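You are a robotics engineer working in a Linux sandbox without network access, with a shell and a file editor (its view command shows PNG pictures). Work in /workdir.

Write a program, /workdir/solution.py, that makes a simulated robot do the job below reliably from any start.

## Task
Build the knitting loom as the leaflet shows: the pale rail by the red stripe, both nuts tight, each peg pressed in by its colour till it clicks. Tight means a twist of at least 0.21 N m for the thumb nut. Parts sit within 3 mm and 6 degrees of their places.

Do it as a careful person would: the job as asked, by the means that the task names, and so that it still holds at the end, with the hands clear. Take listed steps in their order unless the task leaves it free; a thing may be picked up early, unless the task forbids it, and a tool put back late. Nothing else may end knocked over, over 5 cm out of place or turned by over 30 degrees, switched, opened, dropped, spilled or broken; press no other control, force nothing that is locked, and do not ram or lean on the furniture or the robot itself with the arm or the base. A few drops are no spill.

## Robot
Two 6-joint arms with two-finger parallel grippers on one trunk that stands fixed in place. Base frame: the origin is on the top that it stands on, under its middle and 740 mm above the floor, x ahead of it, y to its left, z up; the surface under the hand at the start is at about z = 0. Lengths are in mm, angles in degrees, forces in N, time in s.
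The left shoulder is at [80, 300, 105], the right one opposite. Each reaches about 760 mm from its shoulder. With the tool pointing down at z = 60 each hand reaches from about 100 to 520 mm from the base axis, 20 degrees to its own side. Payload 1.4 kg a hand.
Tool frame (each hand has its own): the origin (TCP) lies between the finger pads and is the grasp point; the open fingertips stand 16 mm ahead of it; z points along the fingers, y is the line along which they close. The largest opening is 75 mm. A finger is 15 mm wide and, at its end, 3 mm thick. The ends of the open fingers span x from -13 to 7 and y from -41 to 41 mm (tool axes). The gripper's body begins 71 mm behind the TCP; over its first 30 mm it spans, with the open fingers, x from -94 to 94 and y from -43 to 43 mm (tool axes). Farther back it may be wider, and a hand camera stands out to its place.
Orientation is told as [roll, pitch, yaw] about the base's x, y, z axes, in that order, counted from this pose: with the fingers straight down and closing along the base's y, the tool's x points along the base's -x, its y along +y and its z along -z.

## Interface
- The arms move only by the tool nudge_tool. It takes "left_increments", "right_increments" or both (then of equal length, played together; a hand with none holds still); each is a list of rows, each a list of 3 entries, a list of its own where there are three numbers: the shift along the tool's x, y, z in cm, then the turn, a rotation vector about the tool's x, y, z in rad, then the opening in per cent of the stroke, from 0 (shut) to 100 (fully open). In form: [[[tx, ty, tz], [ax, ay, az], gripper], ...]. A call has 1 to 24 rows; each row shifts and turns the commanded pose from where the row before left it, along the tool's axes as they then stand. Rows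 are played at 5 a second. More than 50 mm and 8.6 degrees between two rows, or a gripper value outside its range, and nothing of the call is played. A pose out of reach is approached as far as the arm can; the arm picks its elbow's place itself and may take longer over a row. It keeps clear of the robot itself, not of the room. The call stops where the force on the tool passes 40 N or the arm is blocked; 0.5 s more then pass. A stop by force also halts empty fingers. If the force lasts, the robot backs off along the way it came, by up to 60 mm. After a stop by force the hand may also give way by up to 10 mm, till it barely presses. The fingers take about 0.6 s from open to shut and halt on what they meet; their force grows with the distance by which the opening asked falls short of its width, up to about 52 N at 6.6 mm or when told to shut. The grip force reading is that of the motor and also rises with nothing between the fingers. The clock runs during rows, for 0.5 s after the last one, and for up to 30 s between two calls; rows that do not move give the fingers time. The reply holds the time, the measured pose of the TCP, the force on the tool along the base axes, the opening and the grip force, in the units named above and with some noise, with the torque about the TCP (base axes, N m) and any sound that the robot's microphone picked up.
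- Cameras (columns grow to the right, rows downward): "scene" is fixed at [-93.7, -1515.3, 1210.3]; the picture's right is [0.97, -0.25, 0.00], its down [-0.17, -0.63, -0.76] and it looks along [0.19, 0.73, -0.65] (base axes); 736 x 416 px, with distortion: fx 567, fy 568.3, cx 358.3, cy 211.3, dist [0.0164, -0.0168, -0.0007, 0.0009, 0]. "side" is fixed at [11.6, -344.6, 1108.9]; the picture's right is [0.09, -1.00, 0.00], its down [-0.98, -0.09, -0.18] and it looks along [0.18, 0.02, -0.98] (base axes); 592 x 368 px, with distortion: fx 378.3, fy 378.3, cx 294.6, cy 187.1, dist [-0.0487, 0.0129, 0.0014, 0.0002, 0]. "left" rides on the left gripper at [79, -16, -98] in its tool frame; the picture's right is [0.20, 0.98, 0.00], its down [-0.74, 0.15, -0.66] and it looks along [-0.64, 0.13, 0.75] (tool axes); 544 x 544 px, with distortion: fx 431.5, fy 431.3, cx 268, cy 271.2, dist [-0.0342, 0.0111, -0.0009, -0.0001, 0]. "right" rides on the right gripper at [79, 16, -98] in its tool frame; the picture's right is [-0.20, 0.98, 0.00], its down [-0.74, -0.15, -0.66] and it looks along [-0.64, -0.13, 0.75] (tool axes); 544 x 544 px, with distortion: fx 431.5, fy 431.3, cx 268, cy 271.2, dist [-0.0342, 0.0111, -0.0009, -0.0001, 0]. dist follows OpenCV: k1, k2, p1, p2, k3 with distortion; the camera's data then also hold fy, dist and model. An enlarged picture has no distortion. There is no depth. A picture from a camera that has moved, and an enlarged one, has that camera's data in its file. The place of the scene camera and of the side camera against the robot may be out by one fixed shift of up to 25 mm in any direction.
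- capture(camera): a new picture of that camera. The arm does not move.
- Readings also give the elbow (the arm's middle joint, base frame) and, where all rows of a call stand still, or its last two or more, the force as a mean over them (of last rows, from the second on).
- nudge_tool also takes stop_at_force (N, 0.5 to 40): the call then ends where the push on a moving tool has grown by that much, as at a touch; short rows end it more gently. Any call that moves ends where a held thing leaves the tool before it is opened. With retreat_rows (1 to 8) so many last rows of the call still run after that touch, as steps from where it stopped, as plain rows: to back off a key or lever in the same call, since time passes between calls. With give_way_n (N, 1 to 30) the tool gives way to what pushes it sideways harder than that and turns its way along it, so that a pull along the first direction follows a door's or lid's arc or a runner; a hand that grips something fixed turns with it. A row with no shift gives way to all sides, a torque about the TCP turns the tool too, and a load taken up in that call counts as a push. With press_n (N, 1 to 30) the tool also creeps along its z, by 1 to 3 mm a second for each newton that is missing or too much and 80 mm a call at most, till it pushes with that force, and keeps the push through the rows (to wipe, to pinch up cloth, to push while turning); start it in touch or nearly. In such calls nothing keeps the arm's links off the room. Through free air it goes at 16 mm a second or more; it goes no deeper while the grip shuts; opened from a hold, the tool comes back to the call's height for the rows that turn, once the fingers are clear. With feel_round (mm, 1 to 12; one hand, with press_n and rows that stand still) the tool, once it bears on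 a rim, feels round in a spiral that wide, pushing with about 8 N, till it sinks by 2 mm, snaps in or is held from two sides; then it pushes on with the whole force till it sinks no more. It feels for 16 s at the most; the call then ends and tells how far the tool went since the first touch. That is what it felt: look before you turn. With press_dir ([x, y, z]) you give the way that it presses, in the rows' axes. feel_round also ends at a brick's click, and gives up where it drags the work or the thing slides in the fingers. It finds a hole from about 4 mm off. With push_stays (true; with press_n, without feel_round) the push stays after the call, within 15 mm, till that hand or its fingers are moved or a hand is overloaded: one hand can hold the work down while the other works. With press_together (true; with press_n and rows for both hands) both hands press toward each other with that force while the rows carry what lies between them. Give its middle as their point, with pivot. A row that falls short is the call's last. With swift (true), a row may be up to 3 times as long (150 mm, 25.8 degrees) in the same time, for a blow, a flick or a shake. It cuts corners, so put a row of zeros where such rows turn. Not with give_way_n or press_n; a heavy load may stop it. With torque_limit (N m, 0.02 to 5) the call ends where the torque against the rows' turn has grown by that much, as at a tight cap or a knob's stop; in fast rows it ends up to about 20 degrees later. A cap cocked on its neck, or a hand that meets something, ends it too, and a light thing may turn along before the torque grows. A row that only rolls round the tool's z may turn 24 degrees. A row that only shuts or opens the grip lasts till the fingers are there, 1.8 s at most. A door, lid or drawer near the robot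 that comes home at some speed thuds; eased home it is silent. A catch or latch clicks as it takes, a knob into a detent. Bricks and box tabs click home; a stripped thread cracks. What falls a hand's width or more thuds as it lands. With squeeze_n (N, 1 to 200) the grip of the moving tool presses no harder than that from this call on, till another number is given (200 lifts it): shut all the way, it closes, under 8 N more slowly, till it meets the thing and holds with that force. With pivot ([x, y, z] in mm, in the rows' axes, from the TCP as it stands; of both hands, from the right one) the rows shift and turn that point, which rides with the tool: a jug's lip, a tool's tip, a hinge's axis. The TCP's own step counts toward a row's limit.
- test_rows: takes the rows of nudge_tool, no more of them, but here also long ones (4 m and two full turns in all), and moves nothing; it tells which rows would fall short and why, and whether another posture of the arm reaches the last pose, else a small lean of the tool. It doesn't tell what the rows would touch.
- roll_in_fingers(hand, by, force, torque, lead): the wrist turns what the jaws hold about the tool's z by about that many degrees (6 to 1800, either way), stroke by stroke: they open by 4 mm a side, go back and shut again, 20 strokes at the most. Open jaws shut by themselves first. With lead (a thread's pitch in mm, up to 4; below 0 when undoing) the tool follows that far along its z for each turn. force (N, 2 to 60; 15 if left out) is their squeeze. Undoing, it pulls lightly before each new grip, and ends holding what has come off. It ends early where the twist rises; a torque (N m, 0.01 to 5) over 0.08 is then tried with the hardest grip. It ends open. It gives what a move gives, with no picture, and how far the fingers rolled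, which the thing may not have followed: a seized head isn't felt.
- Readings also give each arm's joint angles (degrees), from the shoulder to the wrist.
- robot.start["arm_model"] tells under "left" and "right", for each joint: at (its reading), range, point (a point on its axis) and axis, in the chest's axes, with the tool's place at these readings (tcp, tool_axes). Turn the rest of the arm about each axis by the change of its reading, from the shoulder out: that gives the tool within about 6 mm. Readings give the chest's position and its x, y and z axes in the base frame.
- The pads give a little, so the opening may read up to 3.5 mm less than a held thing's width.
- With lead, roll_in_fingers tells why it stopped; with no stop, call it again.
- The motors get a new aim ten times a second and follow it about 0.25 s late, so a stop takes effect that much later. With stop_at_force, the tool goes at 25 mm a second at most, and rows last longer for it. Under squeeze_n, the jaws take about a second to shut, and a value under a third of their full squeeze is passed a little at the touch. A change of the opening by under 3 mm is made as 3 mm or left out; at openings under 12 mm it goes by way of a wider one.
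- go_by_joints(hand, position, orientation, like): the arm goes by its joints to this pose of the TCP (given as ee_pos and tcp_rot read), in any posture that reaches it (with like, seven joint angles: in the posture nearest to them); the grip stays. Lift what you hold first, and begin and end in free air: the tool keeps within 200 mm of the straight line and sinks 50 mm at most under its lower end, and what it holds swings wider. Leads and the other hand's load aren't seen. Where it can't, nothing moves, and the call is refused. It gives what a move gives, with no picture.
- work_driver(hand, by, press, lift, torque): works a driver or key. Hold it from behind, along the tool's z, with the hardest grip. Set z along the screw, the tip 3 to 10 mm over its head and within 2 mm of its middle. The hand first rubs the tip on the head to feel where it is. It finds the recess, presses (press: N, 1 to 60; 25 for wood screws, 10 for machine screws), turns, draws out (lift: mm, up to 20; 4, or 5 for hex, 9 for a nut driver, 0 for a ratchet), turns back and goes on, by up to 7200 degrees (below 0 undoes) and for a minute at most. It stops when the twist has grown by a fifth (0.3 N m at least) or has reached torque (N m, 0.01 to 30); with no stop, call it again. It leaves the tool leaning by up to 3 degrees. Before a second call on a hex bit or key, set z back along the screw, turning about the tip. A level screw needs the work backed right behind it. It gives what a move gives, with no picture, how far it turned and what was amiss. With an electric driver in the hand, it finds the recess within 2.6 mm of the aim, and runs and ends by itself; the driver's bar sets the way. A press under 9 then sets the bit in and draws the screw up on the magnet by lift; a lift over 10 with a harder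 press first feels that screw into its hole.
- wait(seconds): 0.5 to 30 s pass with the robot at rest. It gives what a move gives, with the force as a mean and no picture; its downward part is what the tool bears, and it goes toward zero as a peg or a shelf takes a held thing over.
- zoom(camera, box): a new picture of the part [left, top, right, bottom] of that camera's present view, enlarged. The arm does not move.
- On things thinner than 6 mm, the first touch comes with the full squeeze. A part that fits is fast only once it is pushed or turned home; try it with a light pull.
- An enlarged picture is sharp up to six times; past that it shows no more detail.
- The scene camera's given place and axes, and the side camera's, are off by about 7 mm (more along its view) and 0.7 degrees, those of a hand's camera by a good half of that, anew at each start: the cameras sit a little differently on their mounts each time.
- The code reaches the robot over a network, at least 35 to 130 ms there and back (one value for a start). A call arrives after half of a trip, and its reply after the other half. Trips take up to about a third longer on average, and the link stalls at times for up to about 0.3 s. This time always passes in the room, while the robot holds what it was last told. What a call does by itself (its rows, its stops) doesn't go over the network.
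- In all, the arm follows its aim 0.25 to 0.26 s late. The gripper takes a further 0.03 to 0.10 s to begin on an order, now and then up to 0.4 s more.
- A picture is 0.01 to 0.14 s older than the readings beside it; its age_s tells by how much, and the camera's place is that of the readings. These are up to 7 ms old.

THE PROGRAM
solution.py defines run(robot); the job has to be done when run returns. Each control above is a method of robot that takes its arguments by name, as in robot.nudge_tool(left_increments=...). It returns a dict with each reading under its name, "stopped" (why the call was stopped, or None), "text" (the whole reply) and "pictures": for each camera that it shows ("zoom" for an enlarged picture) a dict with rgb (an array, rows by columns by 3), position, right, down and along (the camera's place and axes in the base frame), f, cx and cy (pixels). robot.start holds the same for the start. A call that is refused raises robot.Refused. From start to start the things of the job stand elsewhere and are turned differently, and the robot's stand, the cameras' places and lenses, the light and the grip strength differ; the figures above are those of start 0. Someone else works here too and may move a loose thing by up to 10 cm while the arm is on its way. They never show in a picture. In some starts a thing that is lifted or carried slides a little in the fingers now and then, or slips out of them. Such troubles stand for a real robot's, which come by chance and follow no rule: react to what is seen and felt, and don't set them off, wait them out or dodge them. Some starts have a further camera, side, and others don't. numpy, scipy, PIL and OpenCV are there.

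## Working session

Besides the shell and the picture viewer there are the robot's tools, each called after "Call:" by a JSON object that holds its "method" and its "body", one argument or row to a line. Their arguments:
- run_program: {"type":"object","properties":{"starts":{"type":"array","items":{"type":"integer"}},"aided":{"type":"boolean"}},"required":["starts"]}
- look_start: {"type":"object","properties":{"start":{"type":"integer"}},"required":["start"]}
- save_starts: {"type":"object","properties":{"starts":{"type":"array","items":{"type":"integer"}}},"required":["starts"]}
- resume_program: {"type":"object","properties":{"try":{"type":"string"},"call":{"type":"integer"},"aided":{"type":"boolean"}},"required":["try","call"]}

Start 0 reads:
t: 0.0
left_ee_pos: [397.6, 296.4, 148.9]
left_tcp_rot: [-0.5, 0.0, 0.4]
left_force: [0.3, 0.5, -0.3]
left_torque: [0.0, 0.04, -0.03]
left_width: 74.9
left_gripper_force: 0.0
left_joint angles: [0.3, 25.5, 0.0, 67.8, 86.7, 89.5, 0.7]
left_elbow: [194.0, 299.1, 343.2]
right_ee_pos: [399.5, -297.0, 130.8]
right_tcp_rot: [0.4, -0.4, -0.5]
right_force: [-0.3, -0.4, 0.3]
right_torque: [0.04, -0.01, 0.01]
right_width: 74.9
right_gripper_force: 0.0
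right_joint angles: [0.2, 24.8, 0.0, 72.9, 81.9, 89.6, 0.7]
right_elbow: [190.9, -299.0, 345.1]
chest position: [0.1, -0.0, 105.0]
chest axes: [[1.0, 0.0, 0.0], [0.0, 1.0, 0.0], [0.0, 0.0, 1.0]]
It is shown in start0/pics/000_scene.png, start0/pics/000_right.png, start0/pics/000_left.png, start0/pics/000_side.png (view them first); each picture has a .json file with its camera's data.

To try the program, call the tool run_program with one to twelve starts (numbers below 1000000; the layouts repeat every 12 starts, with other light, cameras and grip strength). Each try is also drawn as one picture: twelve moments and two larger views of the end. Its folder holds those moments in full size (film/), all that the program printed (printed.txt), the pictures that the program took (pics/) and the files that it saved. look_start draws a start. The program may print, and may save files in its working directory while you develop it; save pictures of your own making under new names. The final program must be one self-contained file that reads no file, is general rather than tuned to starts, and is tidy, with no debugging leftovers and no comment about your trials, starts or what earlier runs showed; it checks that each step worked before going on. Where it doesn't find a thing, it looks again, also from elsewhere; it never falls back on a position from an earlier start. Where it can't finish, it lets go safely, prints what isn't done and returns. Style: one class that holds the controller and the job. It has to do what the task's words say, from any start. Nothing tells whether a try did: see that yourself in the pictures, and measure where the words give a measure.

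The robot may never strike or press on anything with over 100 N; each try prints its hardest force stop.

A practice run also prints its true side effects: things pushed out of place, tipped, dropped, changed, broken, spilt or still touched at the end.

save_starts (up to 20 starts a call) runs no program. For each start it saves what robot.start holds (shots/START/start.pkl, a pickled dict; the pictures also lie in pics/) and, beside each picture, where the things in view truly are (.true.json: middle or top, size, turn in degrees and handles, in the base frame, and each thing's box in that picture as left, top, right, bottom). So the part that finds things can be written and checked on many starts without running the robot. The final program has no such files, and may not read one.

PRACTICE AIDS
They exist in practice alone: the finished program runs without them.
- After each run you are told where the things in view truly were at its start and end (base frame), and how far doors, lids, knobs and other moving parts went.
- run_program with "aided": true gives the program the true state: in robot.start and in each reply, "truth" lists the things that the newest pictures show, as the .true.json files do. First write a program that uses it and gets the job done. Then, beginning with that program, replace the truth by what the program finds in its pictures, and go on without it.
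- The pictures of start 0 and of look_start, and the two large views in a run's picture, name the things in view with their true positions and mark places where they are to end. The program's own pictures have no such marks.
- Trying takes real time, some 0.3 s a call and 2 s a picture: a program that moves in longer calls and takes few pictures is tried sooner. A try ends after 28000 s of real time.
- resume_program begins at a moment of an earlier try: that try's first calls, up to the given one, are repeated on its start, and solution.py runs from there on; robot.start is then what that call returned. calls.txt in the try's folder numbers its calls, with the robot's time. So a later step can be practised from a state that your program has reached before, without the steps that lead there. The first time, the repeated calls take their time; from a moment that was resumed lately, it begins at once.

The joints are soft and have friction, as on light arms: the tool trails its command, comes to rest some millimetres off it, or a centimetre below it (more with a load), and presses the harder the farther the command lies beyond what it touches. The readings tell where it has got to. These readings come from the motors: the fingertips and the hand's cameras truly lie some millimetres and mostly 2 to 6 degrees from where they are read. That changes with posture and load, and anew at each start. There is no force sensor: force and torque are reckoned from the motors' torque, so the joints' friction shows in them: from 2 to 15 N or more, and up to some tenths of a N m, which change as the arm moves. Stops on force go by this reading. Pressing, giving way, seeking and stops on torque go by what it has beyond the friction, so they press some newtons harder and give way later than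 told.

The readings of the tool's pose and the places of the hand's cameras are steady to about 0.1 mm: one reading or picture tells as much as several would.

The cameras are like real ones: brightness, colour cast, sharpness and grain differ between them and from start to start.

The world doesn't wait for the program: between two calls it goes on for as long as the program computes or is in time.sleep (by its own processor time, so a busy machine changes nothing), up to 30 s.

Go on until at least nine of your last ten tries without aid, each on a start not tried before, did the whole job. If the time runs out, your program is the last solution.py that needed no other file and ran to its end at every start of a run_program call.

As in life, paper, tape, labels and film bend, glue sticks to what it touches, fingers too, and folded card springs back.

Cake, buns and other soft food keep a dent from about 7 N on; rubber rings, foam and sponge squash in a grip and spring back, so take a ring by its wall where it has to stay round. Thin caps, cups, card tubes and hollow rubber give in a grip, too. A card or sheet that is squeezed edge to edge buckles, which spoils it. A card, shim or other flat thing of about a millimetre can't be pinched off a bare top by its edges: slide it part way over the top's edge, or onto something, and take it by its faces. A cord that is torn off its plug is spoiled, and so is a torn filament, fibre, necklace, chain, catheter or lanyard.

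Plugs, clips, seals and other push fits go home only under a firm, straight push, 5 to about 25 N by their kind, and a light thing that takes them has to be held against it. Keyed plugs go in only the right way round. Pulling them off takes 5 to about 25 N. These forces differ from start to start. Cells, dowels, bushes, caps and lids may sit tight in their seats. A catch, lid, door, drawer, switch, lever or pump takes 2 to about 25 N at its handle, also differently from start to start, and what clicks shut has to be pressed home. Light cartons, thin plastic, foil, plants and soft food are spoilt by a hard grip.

```bash
cd /workdir; ls -laR . | head -50; for f in start0/pics/*.json; do echo $f; cat $f; echo; done; nproc; free -g
```

```text
.:
total 16
drwxr-xr-x  4 agent agent 4096 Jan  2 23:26 .
drwxr-xr-x 22 root  root  4096 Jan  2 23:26 ..
drwxr-xr-x  2 agent agent 4096 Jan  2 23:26 pics
drwxr-xr-x  3 agent agent 4096 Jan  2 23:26 start0

./pics:
total 8
drwxr-xr-x 2 agent agent 4096 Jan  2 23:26 .
drwxr-xr-x 4 agent agent 4096 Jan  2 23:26 ..

./start0:
total 12
drwxr-xr-x 3 agent agent 4096 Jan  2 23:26 .
drwxr-xr-x 4 agent agent 4096 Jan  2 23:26 ..
drwxr-xr-x 2 agent agent 4096 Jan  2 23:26 pics

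./start0/pics:
total 1612
drwxr-xr-x 2 agent agent   4096 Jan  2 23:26 .
drwxr-xr-x 3 agent agent   4096 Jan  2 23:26 ..
-rw-r--r-- 1 agent agent    275 Jan  1  1970 000_left.json
-rw-r--r-- 1 agent agent 432616 Jan  1  1970 000_left.png
-rw-r--r-- 1 agent agent    276 Jan  1  1970 000_right.json
-rw-r--r-- 1 agent agent 372253 Jan  1  1970 000_right.png
-rw-r--r-- 1 agent agent    277 Jan  1  1970 000_scene.json
-rw-r--r-- 1 agent agent 450338 Jan  1  1970 000_scene.png
-rw-r--r-- 1 agent agent    272 Jan  1  1970 000_side.json
-rw-r--r-- 1 agent agent 367145 Jan  1  1970 000_side.png
start0/pics/000_left.json
{"position": [319.1, 280.1, 246.5], "right": [-0.2105, 0.9775, -0.0091], "down": [0.737, 0.1648, 0.6555], "along": [0.6423, 0.1313, -0.7552], "f": 431.5, "cx": 268.0, "cy": 271.2, "fy": 431.3, "dist": [-0.0342, 0.0111, -0.0009, -0.0001, 0], "model": "radial", "age_s": 0.033}
start0/pics/000_right.json
{"position": [320.5, -279.5, 227.7], "right": [0.2108, 0.9775, 0.0089], "down": [0.7319, -0.1638, 0.6615], "along": [0.6481, -0.133, -0.7499], "f": 431.5, "cx": 268.0, "cy": 271.2, "fy": 431.3, "dist": [-0.0342, 0.0111, -0.0009, -0.0001, 0], "model": "radial", "age_s": 0.052}
start0/pics/000_scene.json
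{"position": [-93.7, -1515.3, 1210.3], "right": [0.9671, -0.2542, 0.0], "down": [-0.1665, -0.6334, -0.7557], "along": [0.1921, 0.7309, -0.6549], "f": 567.0, "cx": 358.3, "cy": 211.3, "fy": 568.3, "dist": [0.0164, -0.0168, -0.0007, 0.0009, 0], "model": "radial", "age_s": 0.039}
start0/pics/000_side.json
{"position": [11.6, -344.6, 1108.9], "right": [0.094, -0.9956, 0.0], "down": [-0.9789, -0.0924, -0.182], "along": [0.1812, 0.0171, -0.9833], "f": 378.3, "cx": 294.6, "cy": 187.1, "fy": 378.3, "dist": [-0.0487, 0.0129, 0.0014, 0.0002, 0], "model": "radial", "age_s": 0.032}
2
               total        used        free      shared  buff/cache   available
Mem:               3           0           3           0           0           3
Swap:              0           0           0
```

View /workdir/start0/pics/000_scene.png

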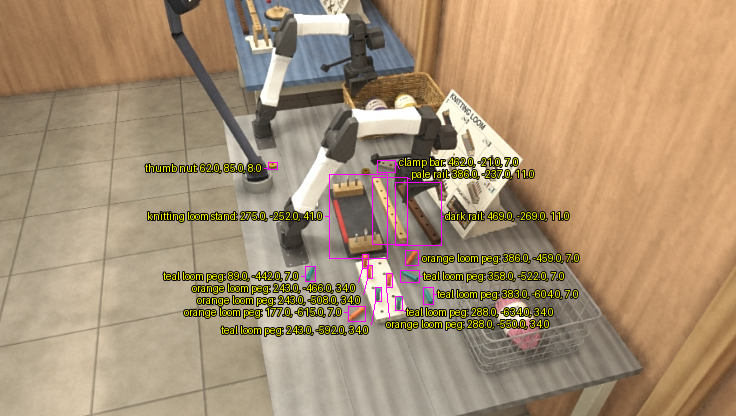

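View /workdir/start0/pics/000_right.png

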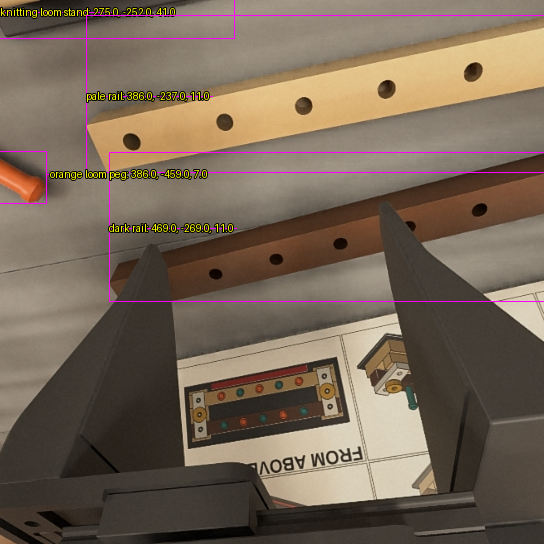

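View /workdir/start0/pics/000_left.png

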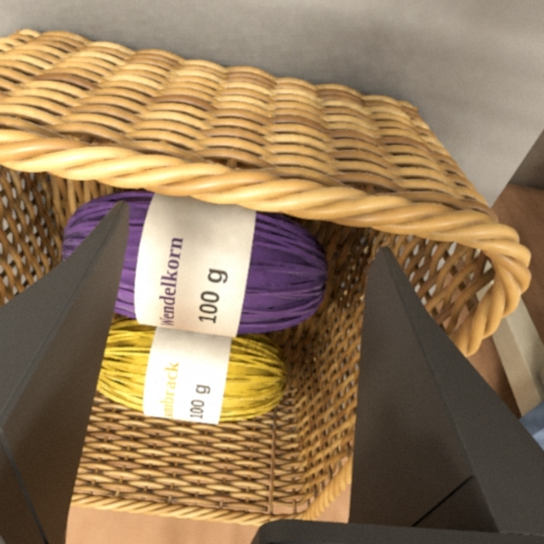

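View /workdir/start0/pics/000_side.png

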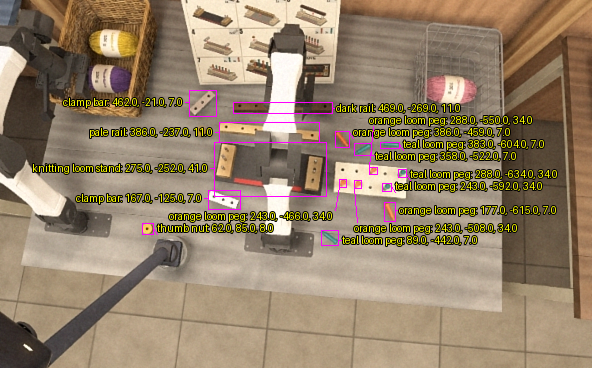

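Call:
{"method": "save_starts", "body": {
  "starts": [0,1,2,3,4,5,6,7,8,9,10,11,12,13,14,15,16,17,18,19]
}}

```text
shots/0: start.pkl, pics/000_scene.true.json, pics/000_right.true.json, pics/000_left.true.json, pics/000_side.true.json
shots/1: start.pkl, pics/000_scene.true.json, pics/000_right.true.json, pics/000_left.true.json, pics/000_side.true.json
shots/2: start.pkl, pics/000_scene.true.json, pics/000_right.true.json, pics/000_left.true.json, pics/000_side.true.json
shots/3: start.pkl, pics/000_scene.true.json, pics/000_right.true.json, pics/000_left.true.json, pics/000_side.true.json
shots/4: start.pkl, pics/000_scene.true.json, pics/000_right.true.json, pics/000_left.true.json, pics/000_side.true.json
shots/5: start.pkl, pics/000_scene.true.json, pics/000_right.true.json, pics/000_left.true.json, pics/000_side.true.json
shots/6: start.pkl, pics/000_scene.true.json, pics/000_right.true.json, pics/000_left.true.json, pics/000_side.true.json
shots/7: start.pkl, pics/000_scene.true.json, pics/000_right.true.json, pics/000_left.true.json, pics/000_side.true.json
shots/8: start.pkl, pics/000_scene.true.json, pics/000_right.true.json, pics/000_left.true.json, pics/000_side.true.json
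shots/9: start.pkl, pics/000_scene.true.json, pics/000_right.true.json, pics/000_left.true.json, pics/000_side.true.json
shots/10: start.pkl, pics/000_scene.true.json, pics/000_right.true.json, pics/000_left.true.json, pics/000_side.true.json
shots/11: start.pkl, pics/000_scene.true.json, pics/000_right.true.json, pics/000_left.true.json, pics/000_side.true.json
shots/12: start.pkl, pics/000_scene.true.json, pics/000_right.true.json, pics/000_left.true.json, pics/000_side.true.json
shots/13: start.pkl, pics/000_scene.true.json, pics/000_right.true.json, pics/000_left.true.json, pics/000_side.true.json
shots/14: start.pkl, pics/000_scene.true.json, pics/000_right.true.json, pics/000_left.true.json, pics/000_side.true.json
shots/15: start.pkl, pics/000_scene.true.json, pics/000_right.true.json, pics/000_left.true.json, pics/000_side.true.json
shots/16: start.pkl, pics/000_scene.true.json, pics/000_right.true.json, pics/000_left.true.json, pics/000_side.true.json
shots/17: start.pkl, pics/000_scene.true.json, pics/000_right.true.json, pics/000_left.true.json, pics/000_side.true.json
shots/18: start.pkl, pics/000_scene.true.json, pics/000_right.true.json, pics/000_left.true.json, pics/000_side.true.json
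shots/19: start.pkl, pics/000_scene.true.json, pics/000_right.true.json, pics/000_left.true.json, pics/000_side.true.json
```

```bash
cd /workdir; ls shots/*/pics | head -60; cat shots/0/pics/000_side.true.json; echo; python3 -c "
import pickle,numpy as np
s=pickle.load(open('shots/0/start.pkl','rb'))
for k,v in s.items():
    if k=='pictures':
        for c,p in v.items(): print(c,{a:(b.shape if a=='rgb' else b) for a,b in p.items()})
    else: print(k,v)
"; python3 -V; pip list 2>/dev/null; which gcc g++ clang
```

```text
shots/0/pics:
000_left.json
000_left.png
000_left.true.json
000_right.json
000_right.png
000_right.true.json
000_scene.json
000_scene.png
000_scene.true.json
000_side.json
000_side.png
000_side.true.json

shots/1/pics:
000_left.json
000_left.png
000_left.true.json
000_right.json
000_right.png
000_right.true.json
000_scene.json
000_scene.png
000_scene.true.json
000_side.json
000_side.png
000_side.true.json

shots/10/pics:
000_left.json
000_left.png
000_left.true.json
000_right.json
000_right.png
000_right.true.json
000_scene.json
000_scene.png
000_scene.true.json
000_side.json
000_side.png
000_side.true.json

shots/11/pics:
000_left.json
000_left.png
000_left.true.json
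000_right.json
000_right.png
000_right.true.json
000_scene.json
000_scene.png
000_scene.true.json
000_side.json
000_side.png
000_side.true.json

shots/12/pics:
000_left.json
000_left.png
000_left.true.json
{"time_s": 0.0, "things": [{"name": "knitting loom stand", "centre": [275.0, -252.0, 41.0], "size": [320.0, 120.0, 82.0], "yaw": -93.0, "tilt": 0, "foot_top_z": [0.0, 82.0], "box": [214, 142, 326, 196]}, {"name": "pale rail", "centre": [386.0, -237.0, 11.0], "size": [300.0, 26.0, 22.0], "yaw": -91.0, "tilt": 0, "foot_top_z": [0.0, 22.0], "box": [219, 122, 319, 142]}, {"name": "dark rail", "centre": [469.0, -269.0, 11.0], "size": [300.0, 26.0, 22.0], "yaw": -85.0, "tilt": 0, "foot_top_z": [0.0, 22.0], "box": [233, 102, 332, 113]}, {"name": "clamp bar", "centre": [167.0, -125.0, 7.0], "size": [26.0, 88.0, 14.0], "yaw": -14.0, "tilt": 0, "foot_top_z": [0.0, 14.0], "box": [208, 190, 240, 209]}, {"name": "clamp bar", "centre": [462.0, -21.0, 7.0], "size": [26.0, 88.0, 14.0], "yaw": -128.0, "tilt": 0, "foot_top_z": [0.0, 14.0], "box": [189, 90, 216, 116]}, {"name": "orange loom peg", "centre": [243.0, -466.0, 34.0], "size": [16.0, 16.0, 56.0], "yaw": 90.0, "tilt": 0, "foot_top_z": [6.0, 62.0], "box": [339, 179, 346, 187]}, {"name": "teal loom peg", "centre": [358.0, -522.0, 7.0], "size": [16.0, 16.0, 56.0], "yaw": 126.0, "tilt": 87, "foot_top_z": [-2.0, 16.0], "box": [354, 143, 371, 155]}, {"name": "orange loom peg", "centre": [243.0, -508.0, 34.0], "size": [16.0, 16.0, 56.0], "yaw": 90.0, "tilt": 0, "foot_top_z": [6.0, 62.0], "box": [354, 180, 361, 188]}, {"name": "teal loom peg", "centre": [383.0, -604.0, 7.0], "size": [16.0, 16.0, 56.0], "yaw": 90.0, "tilt": 87, "foot_top_z": [-2.0, 16.0], "box": [380, 142, 399, 148]}, {"name": "orange loom peg", "centre": [177.0, -615.0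, 7.0], "size": [16.0, 16.0, 56.0], "yaw": -78.0, "tilt": 87, "foot_top_z": [-4.0, 17.0], "box": [384, 202, 395, 221]}, {"name": "teal loom peg", "centre": [89.0, -442.0, 7.0], "size": [16.0, 16.0, 56.0], "yaw": -14.0, "tilt": 87, "foot_top_z": [-4.0, 17.0], "box": [321, 230, 338, 245]}, {"name": "orange loom peg", "centre": [386.0, -459.0, 7.0], "size": [16.0, 16.0, 56.0], "yaw": -137.0, "tilt": 87, "foot_top_z": [-2.0, 16.0], "box": [335, 131, 349, 147]}, {"name": "teal loom peg", "centre": [288.0, -634.0, 34.0], "size": [16.0, 16.0, 56.0], "yaw": 90.0, "tilt": 0, "foot_top_z": [6.0, 62.0], "box": [398, 169, 406, 177]}, {"name": "orange loom peg", "centre": [288.0, -550.0, 34.0], "size": [16.0, 16.0, 56.0], "yaw": 90.0, "tilt": 0, "foot_top_z": [6.0, 62.0], "box": [369, 167, 377, 174]}, {"name": "teal loom peg", "centre": [243.0, -592.0, 34.0], "size": [16.0, 16.0, 56.0], "yaw": 90.0, "tilt": 0, "foot_top_z": [6.0, 62.0], "box": [382, 183, 391, 191]}, {"name": "thumb nut", "centre": [62.0, 85.0, 8.0], "size": [30.0, 30.0, 15.0], "yaw": 148.0, "tilt": 0, "foot_top_z": [0.0, 15.0], "box": [142, 223, 153, 234]}]}
stopped None
text t: 0.0
left_ee_pos: [397.6, 296.4, 148.9]
left_tcp_rot: [-0.5, 0.0, 0.4]
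left_force: [0.3, 0.5, -0.3]
left_torque: [0.0, 0.04, -0.03]
left_width: 74.9
left_gripper_force: 0.0
left_joint angles: [0.3, 25.5, 0.0, 67.8, 86.7, 89.5, 0.7]
left_elbow: [194.0, 299.1, 343.2]
right_ee_pos: [399.5, -297.0, 130.8]
right_tcp_rot: [0.4, -0.4, -0.5]
right_force: [-0.3, -0.4, 0.3]
right_torque: [0.04, -0.01, 0.01]
right_width: 74.9
right_gripper_force: 0.0
right_joint angles: [0.2, 24.8, 0.0, 72.9, 81.9, 89.6, 0.7]
right_elbow: [190.9, -299.0, 345.1]
chest position: [0.1, -0.0, 105.0]
chest axes: [[1.0, 0.0, 0.0], [0.0, 1.0, 0.0], [0.0, 0.0, 1.0]]
t 0.0
left_ee_pos [397.6, 296.4, 148.9]
left_tcp_rot [-0.5, 0.0, 0.4]
left_force [0.3, 0.5, -0.3]
left_torque [0.0, 0.04, -0.03]
left_width 74.9
left_gripper_force 0.0
left_joint angles [0.3, 25.5, 0.0, 67.8, 86.7, 89.5, 0.7]
left_elbow [194.0, 299.1, 343.2]
right_ee_pos [399.5, -297.0, 130.8]
right_tcp_rot [0.4, -0.4, -0.5]
right_force [-0.3, -0.4, 0.3]
right_torque [0.04, -0.01, 0.01]
right_width 74.9
right_gripper_force 0.0
right_joint angles [0.2, 24.8, 0.0, 72.9, 81.9, 89.6, 0.7]
right_elbow [190.9, -299.0, 345.1]
chest position [0.1, -0.0, 105.0]
chest axes [[1.0, 0.0, 0.0], [0.0, 1.0, 0.0], [0.0, 0.0, 1.0]]
scene {'position': array([  -93.7, -1515.3,  1210.3]), 'right': array([ 0.9671, -0.2542,  0.    ]), 'down': array([-0.1665, -0.6334, -0.7557]), 'along': array([ 0.1921,  0.7309, -0.6549]), 'f': 567.0, 'cx': 358.3, 'cy': 211.3, 'fy': 568.3, 'dist': array([ 0.0164, -0.0168, -0.0007,  0.0009,  0.    ]), 'model': 'radial', 'age_s': 0.039, 'rgb': (416, 736, 3)}
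right {'position': array([ 320.5, -279.5,  227.7]), 'right': array([0.2108, 0.9775, 0.0089]), 'down': array([ 0.7319, -0.1638,  0.6615]), 'along': array([ 0.6481, -0.133 , -0.7499]), 'f': 431.5, 'cx': 268.0, 'cy': 271.2, 'fy': 431.3, 'dist': array([-0.0342,  0.0111, -0.0009, -0.0001,  0.    ]), 'model': 'radial', 'age_s': 0.052, 'rgb': (544, 544, 3)}
left {'position': array([319.1, 280.1, 246.5]), 'right': array([-0.2105,  0.9775, -0.0091]), 'down': array([0.737 , 0.1648, 0.6555]), 'along': array([ 0.6423,  0.1313, -0.7552]), 'f': 431.5, 'cx': 268.0, 'cy': 271.2, 'fy': 431.3, 'dist': array([-0.0342,  0.0111, -0.0009, -0.0001,  0.    ]), 'model': 'radial', 'age_s': 0.033, 'rgb': (544, 544, 3)}
side {'position': array([  11.6, -344.6, 1108.9]), 'right': array([ 0.094 , -0.9956,  0.    ]), 'down': array([-0.9789, -0.0924, -0.182 ]), 'along': array([ 0.1812,  0.0171, -0.9833]), 'f': 378.3, 'cx': 294.6, 'cy': 187.1, 'fy': 378.3, 'dist': array([-0.0487,  0.0129,  0.0014,  0.0002,  0.    ]), 'model': 'radial', 'age_s': 0.032, 'rgb': (368, 592, 3)}
arm_model {'left': {'at': [0.29, 25.48, 0.0, 67.83, 86.73, 89.49, 0.69], 'range': [[-148.0, 173.0], [-88.0, 118.0], [0.0, 0.0], [2.0, 175.0], [-88.0, 88.0], [2.0, 178.0], [-118.0, 118.0]], 'point': [[60.0, 300.0, -40.9], [80.0, 299.9, 0.0], [80.0, 299.9, 0.0], [193.6, 299.3, 238.4], [441.6, 298.0, 284.1], [481.1, 297.9, 210.1], [441.6, 297.8, 174.8]], 'axis': [[0.0, 0.0, -1.0], [0.0051, 1.0, 0.0], [0.0, 0.0, 0.0], [0.0051, 1.0, 0.0], [0.0051, 1.0, 0.0], [1.0, -0.0051, -0.0007], [0.0007, 0.0088, 1.0]], 'slides': [False, False, False, False, False, False, False], 'tcp': [397.5, 296.3, 43.9], 'tool_axes': [[-1.0, -0.0071, 0.0008], [-0.0071, 0.9999, -0.0088], [-0.0007, -0.0088, -1.0]]}, 'right': {'at': [0.22, 24.81, 0.0, 72.87, 81.87, 89.56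, 0.72], 'range': [[-148.0, 173.0], [-88.0, 118.0], [0.0, 0.0], [2.0, 175.0], [-88.0, 88.0], [2.0, 178.0], [-118.0, 118.0]], 'point': [[60.0, -300.0, -40.9], [80.0, -299.9, 0.0], [80.0, -299.9, 0.0], [190.8, -299.5, 239.7], [441.6, -298.5, 266.4], [481.7, -298.4, 192.7], [442.5, -298.3, 157.1]], 'axis': [[0.0, 0.0, 1.0], [-0.0038, 1.0, 0.0], [0.0, 0.0, 0.0], [-0.0038, 1.0, 0.0], [-0.0038, 1.0, 0.0], [-1.0, -0.0038, -0.0078], [0.0077, 0.0076, -0.9999]], 'slides': [False, False, False, False, False, False, False], 'tcp': [399.5, -296.9, 25.7], 'tool_axes': [[-0.9999, 0.0087, -0.0077], [0.0087, 0.9999, 0.0077], [0.0077, 0.0076, -0.9999]]}}
Python 3.13.15which: no gcc in (/usr/local/sbin:/usr/local/bin:/usr/sbin:/usr/bin:/sbin:/bin)
which: no g++ in (/usr/local/sbin:/usr/local/bin:/usr/sbin:/usr/bin:/sbin:/bin)
which: no clang in (/usr/local/sbin:/usr/local/bin:/usr/sbin:/usr/bin:/sbin:/bin)
```

```bash
cd /workdir; python3 -c "
import pkgutil
print(sorted(m.name for m in pkgutil.iter_modules() if 'site-packages' in str(m.module_finder)))
import cv2,scipy,numpy; print(cv2.__version__,scipy.__version__,numpy.__version__)
"; lscpu | head -30
mkdir -p v; python3 -c "
import pickle,numpy as np,cv2
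from PIL import Image
ims=[]
for i in range(20):
    s=pickle.load(open(f'shots/{i}/start.pkl','rb'))
    print(i,{c:p['rgb'].shape[:2] for c,p in s['pictures'].items()}, s['left_ee_pos'],s['right_ee_pos'], s['pictures']['scene']['position'], s['pictures']['scene']['f'],s['pictures']['right']['f'], s['pictures'].get('side',{}).get('position'), s['chest position'])
    ims.append(cv2.resize(s['pictures']['scene']['rgb'],(736,416)))
for k in range(2):
    Image.fromarray(np.vstack([np.hstack(ims[k*6+j*2:k*6+j*2+2]) for j in range(3)])).save(f'v/sc{k}.png')
"
```

```text
['OpenGL', 'PIL', 'absl', 'etils', 'fsspec', 'glfw', 'importlib_resources', 'mujoco', 'numpy', 'scipy', 'typing_extensions', 'zipp']
4.12.0 1.16.1 2.3.5
0 {'scene': (416, 736), 'right': (544, 544), 'left': (544, 544), 'side': (368, 592)} [397.6, 296.4, 148.9] [399.5, -297.0, 130.8] [  -93.7 -1515.3  1210.3] 567.0 431.5 [  11.6 -344.6 1108.9] [0.1, -0.0, 105.0]
1 {'scene': (416, 736), 'right': (544, 544), 'left': (544, 544), 'side': (368, 592)} [398.7, 296.9, 131.6] [157.1, -537.1, 131.4] [-361.6  714.6 1011.5] 567.0 431.5 [  69.7 -270.8 1164.4] [0.0, 0.1, 105.0]
2 {'scene': (416, 736), 'right': (544, 544), 'left': (544, 544), 'side': (368, 592)} [399.4, 297.3, 130.4] [399.3, -296.7, 130.7] [-258.4 -909.8  673. ] 483.8 431.5 [ -32.4 -140.8 1145.4] [0.0, 0.0, 105.0]
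3 {'scene': (416, 736), 'right': (544, 544), 'left': (544, 544), 'side': (368, 592)} [399.5, 296.9, 130.6] [157.0, -537.0, 131.1] [  7.8 419.1 935. ] 488.1 431.5 [ 372.3 -312.  1179.5] [0.1, 0.0, 105.0]
4 {'scene': (416, 736), 'right': (544, 544), 'left': (544, 544), 'side': (368, 592)} [399.6, 296.1, 130.3] [399.2, -296.9, 130.4] [ -131.4 -1052.    679.9] 496.9 431.5 [ -98.  -264.9 1524.5] [0.1, -0.0, 104.8]
5 {'scene': (416, 736), 'right': (544, 544), 'left': (544, 544), 'side': (368, 592)} [399.6, 297.6, 130.1] [399.5, -297.1, 130.7] [ 798.9 -873.8 1297.5] 567.0 431.5 [  75.8 -438.  1191.6] [0.1, -0.0, 104.8]
6 {'scene': (416, 736), 'right': (544, 544), 'left': (544, 544), 'side': (368, 592)} [397.6, 296.8, 131.7] [399.2, -296.8, 130.6] [-496.3  594.5  936.1] 567.0 431.5 [ 142.3 -532.5 1142.9] [-0.0, -0.0, 105.0]
7 {'scene': (416, 736), 'right': (544, 544), 'left': (544, 544), 'side': (368, 592)} [399.3, 297.1, 130.3] [399.4, -297.0, 130.2] [ -503.1 -1035.1   949.9] 567.0 431.5 [-252.4  -47.1 1409.6] [0.1, 0.1, 105.0]
8 {'scene': (416, 736), 'right': (544, 544), 'left': (544, 544), 'side': (368, 592)} [399.3, 296.7, 136.1] [399.3, -296.4, 130.7] [ 817.9 -819.5 1190. ] 567.0 431.5 [ -203.5 -1012.1   455.5] [0.1, 0.0, 105.0]
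9 {'scene': (416, 736), 'right': (544, 544), 'left': (544, 544), 'side': (368, 592)} [308.3, 296.4, 125.2] [399.3, -296.3, 130.6] [-229.7 -708.1  959.4] 383.0 431.5 [-346.5 -343.4 1420.8] [0.1, 0.1, 105.1]
10 {'scene': (416, 736), 'right': (544, 544), 'left': (544, 544), 'side': (368, 592)} [307.6, 297.2, 139.5] [157.2, -536.6, 130.9] [-81.2 348.1 894.8] 414.4 431.5 [ 134.1 -151.4 1111.3] [0.0, -0.0, 105.1]
11 {'scene': (416, 736), 'right': (544, 544), 'left': (544, 544), 'side': (368, 592)} [307.7, 296.9, 141.3] [399.7, -296.9, 130.6] [ -61.  -851.9  687. ] 476.9 431.5 [ 241.1 -347.3 1070.8] [0.0, -0.0, 104.8]
12 {'scene': (416, 736), 'right': (544, 544), 'left': (544, 544), 'side': (368, 592)} [397.1, 296.3, 148.8] [399.4, -296.8, 130.8] [ 239.  -986.9  716.8] 488.0 431.5 [  55.5 -483.1 1083.2] [-0.1, 0.0, 104.9]
13 {'scene': (416, 736), 'right': (544, 544), 'left': (544, 544), 'side': (368, 592)} [399.0, 297.3, 131.6] [156.7, -536.7, 131.3] [-82.8 323.  992.1] 414.9 431.5 [  92.7 -320.6 1161.6] [0.1, -0.0, 104.9]
14 {'scene': (416, 736), 'right': (544, 544), 'left': (544, 544), 'side': (368, 592)} [399.4, 297.4, 130.4] [399.6, -296.7, 130.8] [-280.7 -999.8 1130.8] 567.0 431.5 [-185.8 -203.9 1093.4] [0.0, -0.2, 105.0]
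15 {'scene': (416, 736), 'right': (544, 544), 'left': (544, 544), 'side': (368, 592)} [399.2, 297.3, 130.6] [156.8, -537.0, 131.0] [ -154.4 -1366.6   833.1] 567.0 431.5 [ -34.8 -276.8 1164.3] [-0.0, 0.1, 104.9]
16 {'scene': (416, 736), 'right': (544, 544), 'left': (544, 544), 'side': (368, 592)} [399.2, 296.6, 130.0] [399.2, -296.8, 130.5] [ -89.8 -878.5  913. ] 380.7 431.5 [  42.9 -372.8 1186. ] [-0.1, 0.1, 105.0]
17 {'scene': (416, 736), 'right': (544, 544), 'left': (544, 544), 'side': (368, 592)} [399.8, 296.9, 130.3] [399.6, -297.1, 130.5] [ -341.9 -1171.2  1015.1] 567.0 431.5 [  -6.2 -316.5 1190.4] [0.1, -0.1, 104.8]
18 {'scene': (416, 736), 'right': (544, 544), 'left': (544, 544), 'side': (368, 592)} [397.6, 296.5, 131.8] [399.2, -297.0, 130.6] [  516.3 -1017.    779.2] 421.2 431.5 [ -61.9 -393.2 1494.6] [0.0, -0.1, 105.2]
19 {'scene': (416, 736), 'right': (544, 544), 'left': (544, 544), 'side': (368, 592)} [399.4, 297.0, 130.4] [399.6, -296.9, 130.2] [ -604.6 -1056.2   812.6] 567.0 431.5 [ 307.3 -256.3 1155.9] [0.1, -0.3, 104.9]bash: lscpu: command not found
```

View /workdir/v/sc0.png

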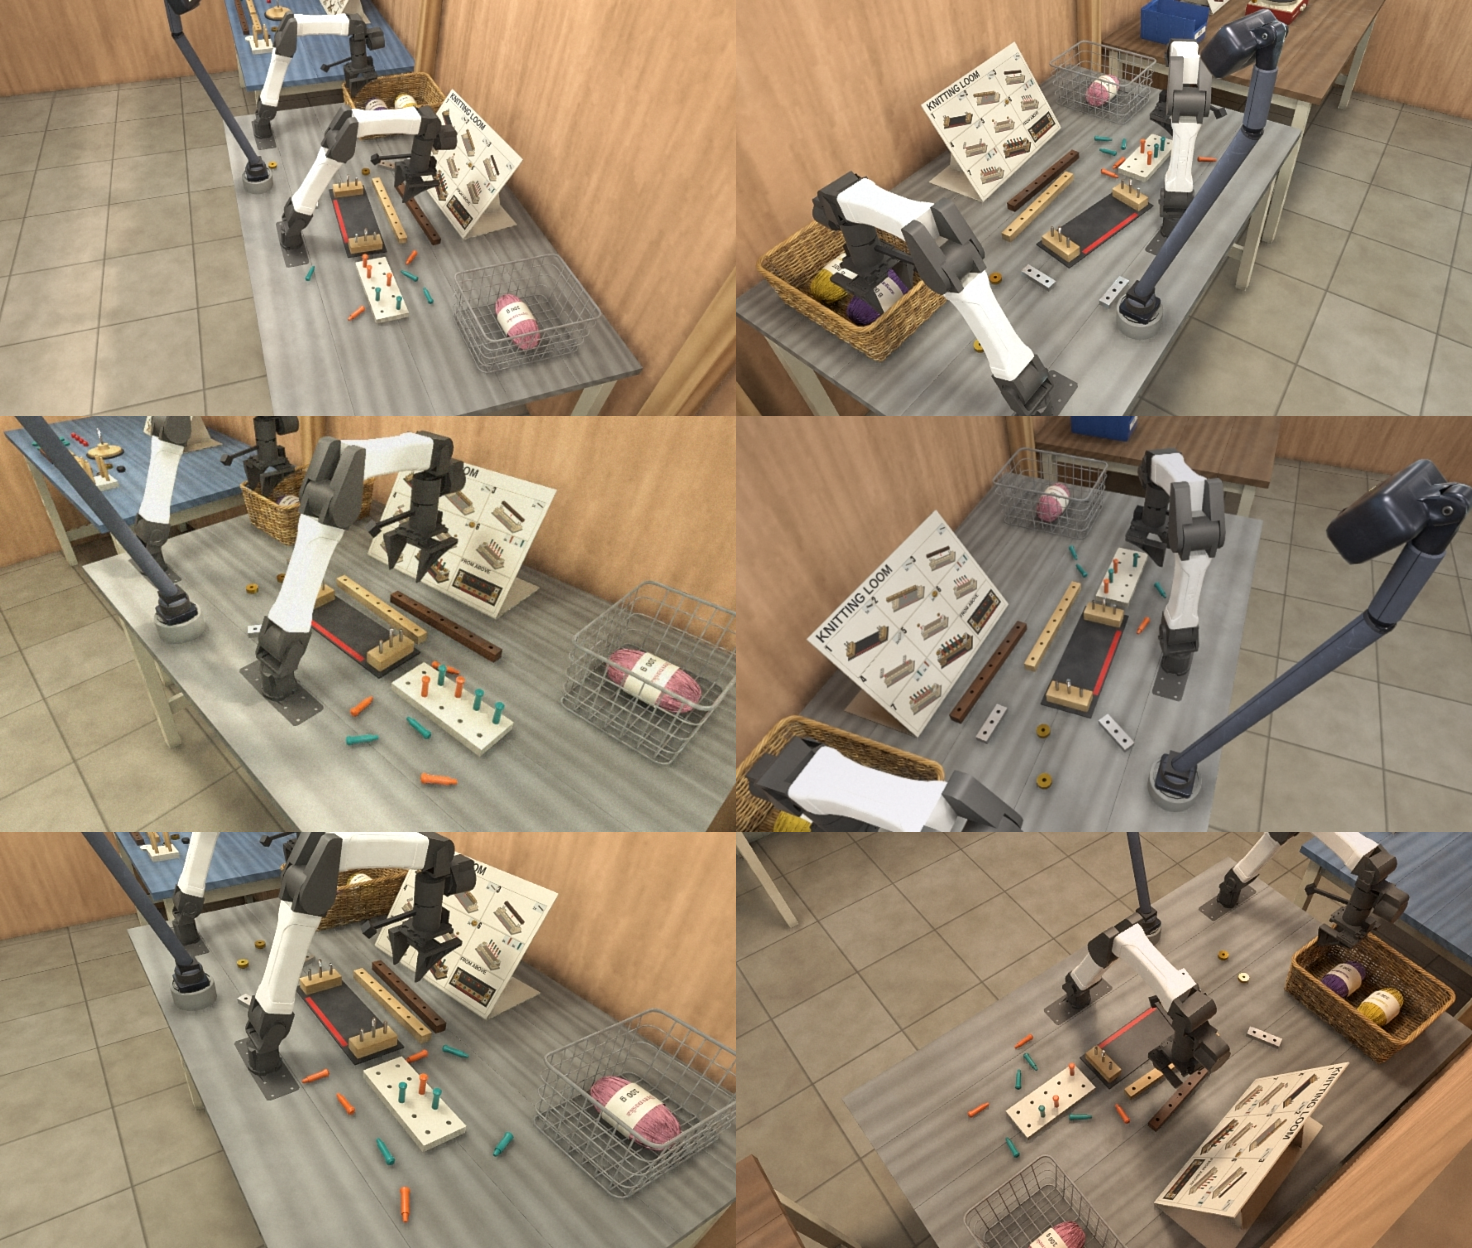

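View /workdir/v/sc1.png

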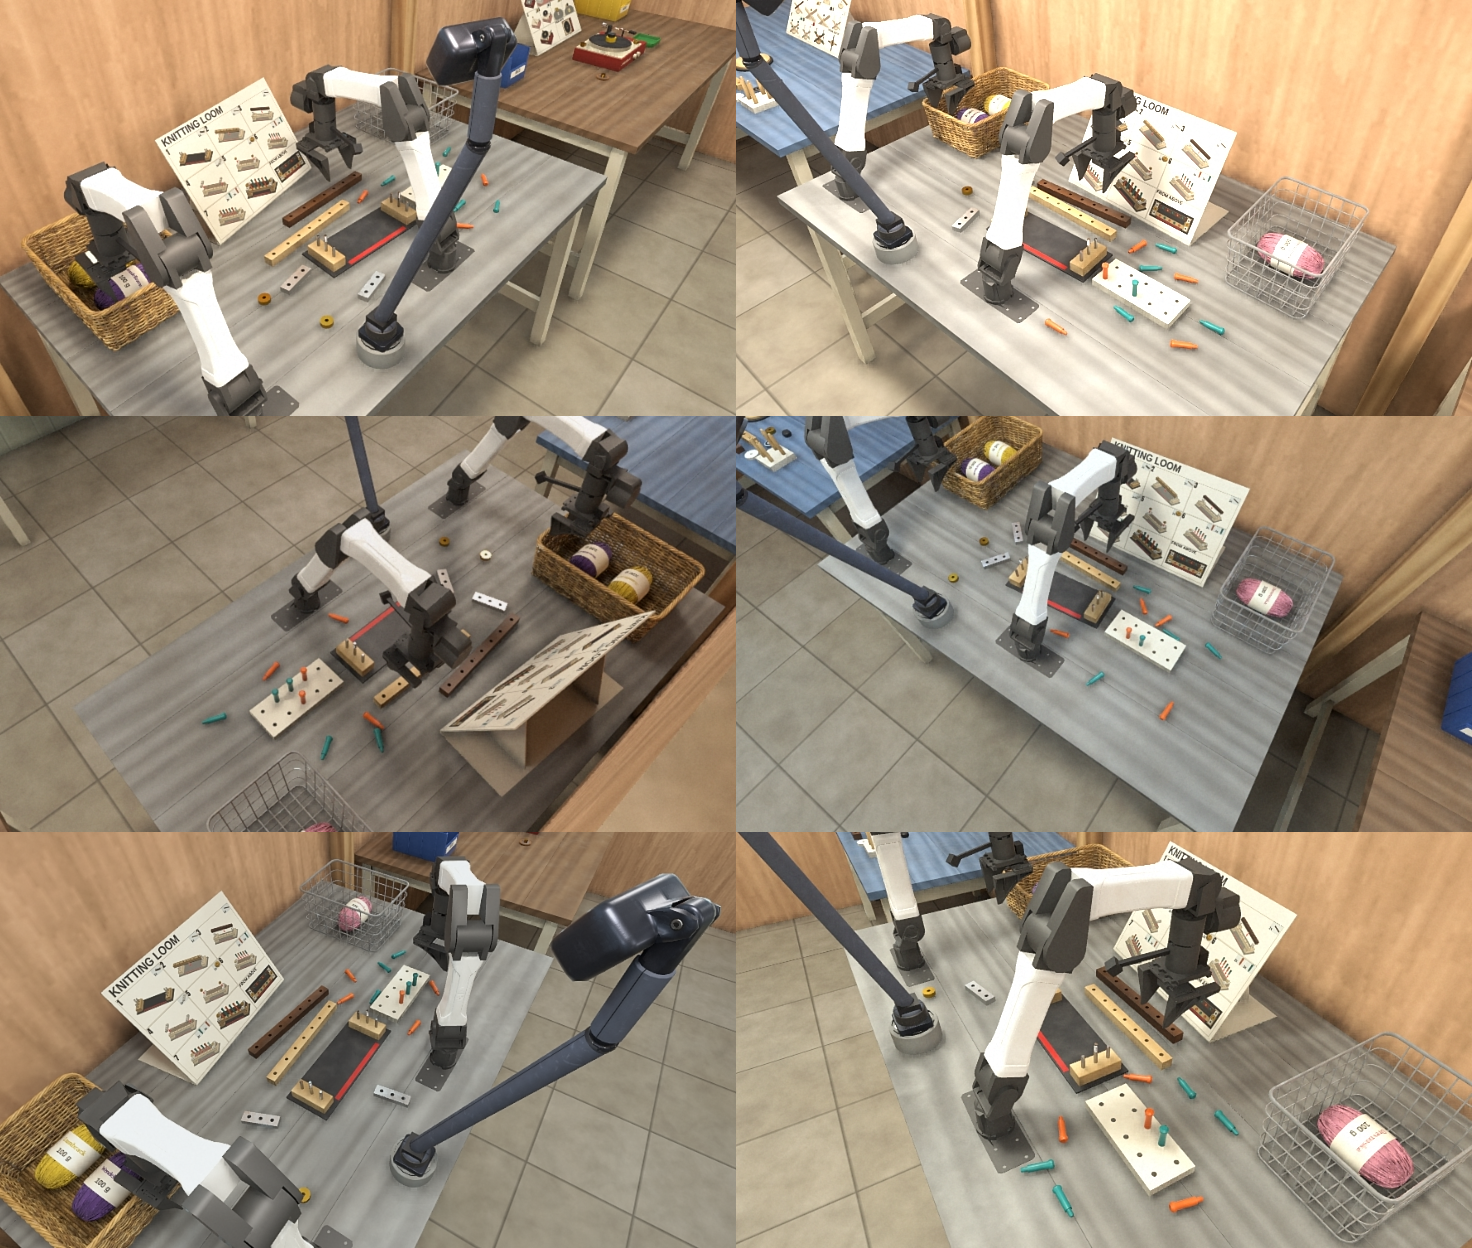

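```bash
cd /workdir; cat > truth.py <<'E'
import json,glob
def things(i):
    out={}
    for f in glob.glob(f'shots/{i}/pics/*.true.json'):
        for t in json.load(open(f))['things']:
            out[(t['name'],tuple(t.get('centre',t.get('top',[]))))]=t
    return sorted(out.values(),key=lambda t:t['name'])
if __name__=='__main__':
    for i in range(13):
        print('==',i)
        for t in things(i):
            if i<2 or 'peg' not in t['name']:
                print(' ',t['name'],t.get('centre'),t['size'] if i==0 else '',t['yaw'],t['tilt'],{k:v for k,v in t.items() if k not in('name','centre','size','yaw','tilt','box','foot_top_z')} or '',end=';')
        print()
E
python3 truth.py; cat > solution.py <<'E'
import numpy as np, pickle, cv2, time, sys, os
def run(robot):
    print([m for m in dir(robot) if not m.startswith('_')])
    print(robot.start.get('truth'))
    r=robot.nudge_tool(right_increments=[[[1.0,0,-1.0],[0,0,0],100]]*10)
    print(r['text']); print(r.keys(), r['pictures'].keys())
    r=robot.nudge_tool(right_increments=[[[0,0,-0.5],[0,-0.03,0],100]]*10)
    print(r['text'])
    r=robot.capture(camera='right'); print(r['text'], r.keys())
    r=robot.zoom(camera='right',box=[150,0,400,250]); print(r['text'], {k:(v if k!='rgb' else v.shape) for k,v in r['pictures']['zoom'].items()})
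E
```

```text
== 0
  clamp bar [167.0, -125.0, 7.0] [26.0, 88.0, 14.0] -14.0 0 ;  clamp bar [462.0, -21.0, 7.0] [26.0, 88.0, 14.0] -128.0 0 ;  dark rail [469.0, -269.0, 11.0] [300.0, 26.0, 22.0] -85.0 0 ;  knitting loom stand [275.0, -252.0, 41.0] [320.0, 120.0, 82.0] -93.0 0 ;  orange loom peg [243.0, -466.0, 34.0] [16.0, 16.0, 56.0] 90.0 0 ;  orange loom peg [243.0, -508.0, 34.0] [16.0, 16.0, 56.0] 90.0 0 ;  orange loom peg [177.0, -615.0, 7.0] [16.0, 16.0, 56.0] -78.0 87 ;  orange loom peg [386.0, -459.0, 7.0] [16.0, 16.0, 56.0] -137.0 87 ;  orange loom peg [288.0, -550.0, 34.0] [16.0, 16.0, 56.0] 90.0 0 ;  pale rail [386.0, -237.0, 11.0] [300.0, 26.0, 22.0] -91.0 0 ;  teal loom peg [358.0, -522.0, 7.0] [16.0, 16.0, 56.0] 126.0 87 ;  teal loom peg [383.0, -604.0, 7.0] [16.0, 16.0, 56.0] 90.0 87 ;  teal loom peg [89.0, -442.0, 7.0] [16.0, 16.0, 56.0] -14.0 87 ;  teal loom peg [288.0, -634.0, 34.0] [16.0, 16.0, 56.0] 90.0 0 ;  teal loom peg [243.0, -592.0, 34.0] [16.0, 16.0, 56.0] 90.0 0 ;  thumb nut [62.0, 85.0, 8.0] [30.0, 30.0, 15.0] 148.0 0 ;
== 1
  clamp bar [85.0, -39.0, 7.0]  -2.0 0 ;  clamp bar [261.0, 16.0, 7.0]  84.0 0 ;  dark rail [466.0, -298.0, 11.0]  88.0 0 ;  knitting loom stand [243.0, -218.0, 41.0]  -102.0 0 ;  orange loom peg [324.0, -420.0, 7.0]  -180.0 87 ;  orange loom peg [243.0, -508.0, 34.0]  90.0 0 ;  orange loom peg [112.0, -631.0, 7.0]  -77.0 87 ;  orange loom peg [327.0, -476.0, 7.0]  84.0 87 ;  orange loom peg [288.0, -550.0, 34.0]  90.0 0 ;  pale rail [412.0, -198.0, 11.0]  -89.0 0 ;  teal loom peg [386.0, -513.0, 7.0]  4.0 87 ;  teal loom peg [433.0, -566.0, 7.0]  -81.0 87 ;  teal loom peg [243.0, -550.0, 34.0]  90.0 0 ;  teal loom peg [366.0, -576.0, 7.0]  -65.0 87 ;  teal loom peg [243.0, -592.0, 34.0]  90.0 0 ;  thumb nut [249.0, 236.0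, 8.0]  77.0 0 ;
== 2
  clamp bar [349.0, 47.0, 7.0]  -11.0 0 ;  clamp bar [141.0, -136.0, 7.0]  -122.0 0 ;  dark rail [441.0, -377.0, 11.0]  -89.0 0 ;  knitting loom stand [280.0, -250.0, 41.0]  -90.0 0 ;  pale rail [380.0, -236.0, 11.0]  -94.0 0 ;  thumb nut [285.0, 22.0, 8.0]  -54.0 0 ;
== 3
  clamp bar [401.0, -12.0, 7.0]  176.0 0 ;  clamp bar [140.0, -76.0, 7.0]  57.0 0 ;  dark rail [468.0, -142.0, 11.0]  -95.0 0 ;  knitting loom stand [265.0, -253.0, 41.0]  -89.0 0 ;  pale rail [379.0, -322.0, 11.0]  -92.0 0 ;  thumb nut [244.0, 74.0, 8.0]  126.0 0 ;
== 4
  clamp bar [283.0, 21.0, 7.0]  -72.0 0 ;  clamp bar [111.0, -102.0, 7.0]  21.0 0 ;  dark rail [446.0, -237.0, 11.0]  -93.0 0 ;  knitting loom stand [280.0, -235.0, 41.0]  -91.0 0 ;  pale rail [390.0, -250.0, 11.0]  -90.0 0 ;  thumb nut [149.0, 85.0, 8.0]  -37.0 0 ;
== 5
  clamp bar [476.0, -2.0, 7.0]  -67.0 0 ;  clamp bar [216.0, -27.0, 7.0]  -102.0 0 ;  dark rail [453.0, -258.0, 11.0]  99.0 0 ;  knitting loom stand [271.0, -258.0, 41.0]  -90.0 0 ;  pale rail [381.0, -245.0, 11.0]  -93.0 0 ;  thumb nut [306.0, 103.0, 8.0]  128.0 0 ;
== 6
  clamp bar [279.0, -21.0, 7.0]  -169.0 0 ;  clamp bar [131.0, -123.0, 7.0]  13.0 0 ;  dark rail [461.0, -297.0, 11.0]  -88.0 0 ;  knitting loom stand [268.0, -250.0, 41.0]  -94.0 0 ;  pale rail [384.0, -166.0, 11.0]  -86.0 0 ;  thumb nut [130.0, 27.0, 8.0]  127.0 0 ;
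== 7
  clamp bar [429.0, -15.0, 7.0]  158.0 0 ;  clamp bar [185.0, -42.0, 7.0]  -75.0 0 ;  dark rail [435.0, -232.0, 11.0]  -86.0 0 ;  knitting loom stand [261.0, -265.0, 41.0]  -87.0 0 ;  pale rail [379.0, -235.0, 11.0]  -90.0 0 ;  thumb nut [270.0, 52.0, 8.0]  -119.0 0 ;
== 8
  clamp bar [390.0, 52.0, 7.0]  -69.0 0 ;  clamp bar [266.0, 15.0, 7.0]  -123.0 0 ;  dark rail [479.0, -90.0, 11.0]  94.0 0 ;  knitting loom stand [280.0, -200.0, 41.0]  -90.0 0 ;  pale rail [411.0, -224.0, 11.0]  -93.0 0 ;  thumb nut [163.0, 126.0, 8.0]  163.0 0 ;
== 9
  clamp bar [378.0, 6.0, 7.0]  -42.0 0 ;  clamp bar [248.0, -14.0, 7.0]  -121.0 0 ;  dark rail [444.0, -226.0, 11.0]  -90.0 0 ;  knitting loom stand [267.0, -253.0, 41.0]  -85.0 0 ;  pale rail [381.0, -242.0, 11.0]  -92.0 0 ;  thumb nut [121.0, 47.0, 8.0]  126.0 0 ;
== 10
  clamp bar [119.0, -127.0, 7.0]  99.0 0 ;  clamp bar [352.0, 89.0, 7.0]  -68.0 0 ;  dark rail [478.0, -195.0, 11.0]  84.0 0 ;  knitting loom stand [280.0, -150.0, 41.0]  -90.0 0 ;  pale rail [403.0, -155.0, 11.0]  -88.0 0 ;  thumb nut [163.0, 180.0, 8.0]  153.0 0 ;
== 11
  clamp bar [169.0, 82.0, 7.0]  -165.0 0 ;  clamp bar [346.0, 85.0, 7.0]  86.0 0 ;  dark rail [473.0, -135.0, 11.0]  93.0 0 ;  knitting loom stand [280.0, -150.0, 41.0]  -90.0 0 ;  pale rail [408.0, -187.0, 11.0]  -88.0 0 ;  thumb nut [64.0, 140.0, 8.0]  -83.0 0 ;
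== 12
  clamp bar [167.0, -125.0, 7.0]  -14.0 0 ;  clamp bar [462.0, -21.0, 7.0]  -128.0 0 ;  dark rail [469.0, -269.0, 11.0]  -85.0 0 ;  knitting loom stand [275.0, -252.0, 41.0]  -93.0 0 ;  pale rail [386.0, -237.0, 11.0]  -91.0 0 ;  thumb nut [62.0, 85.0, 8.0]  148.0 0 ;
```

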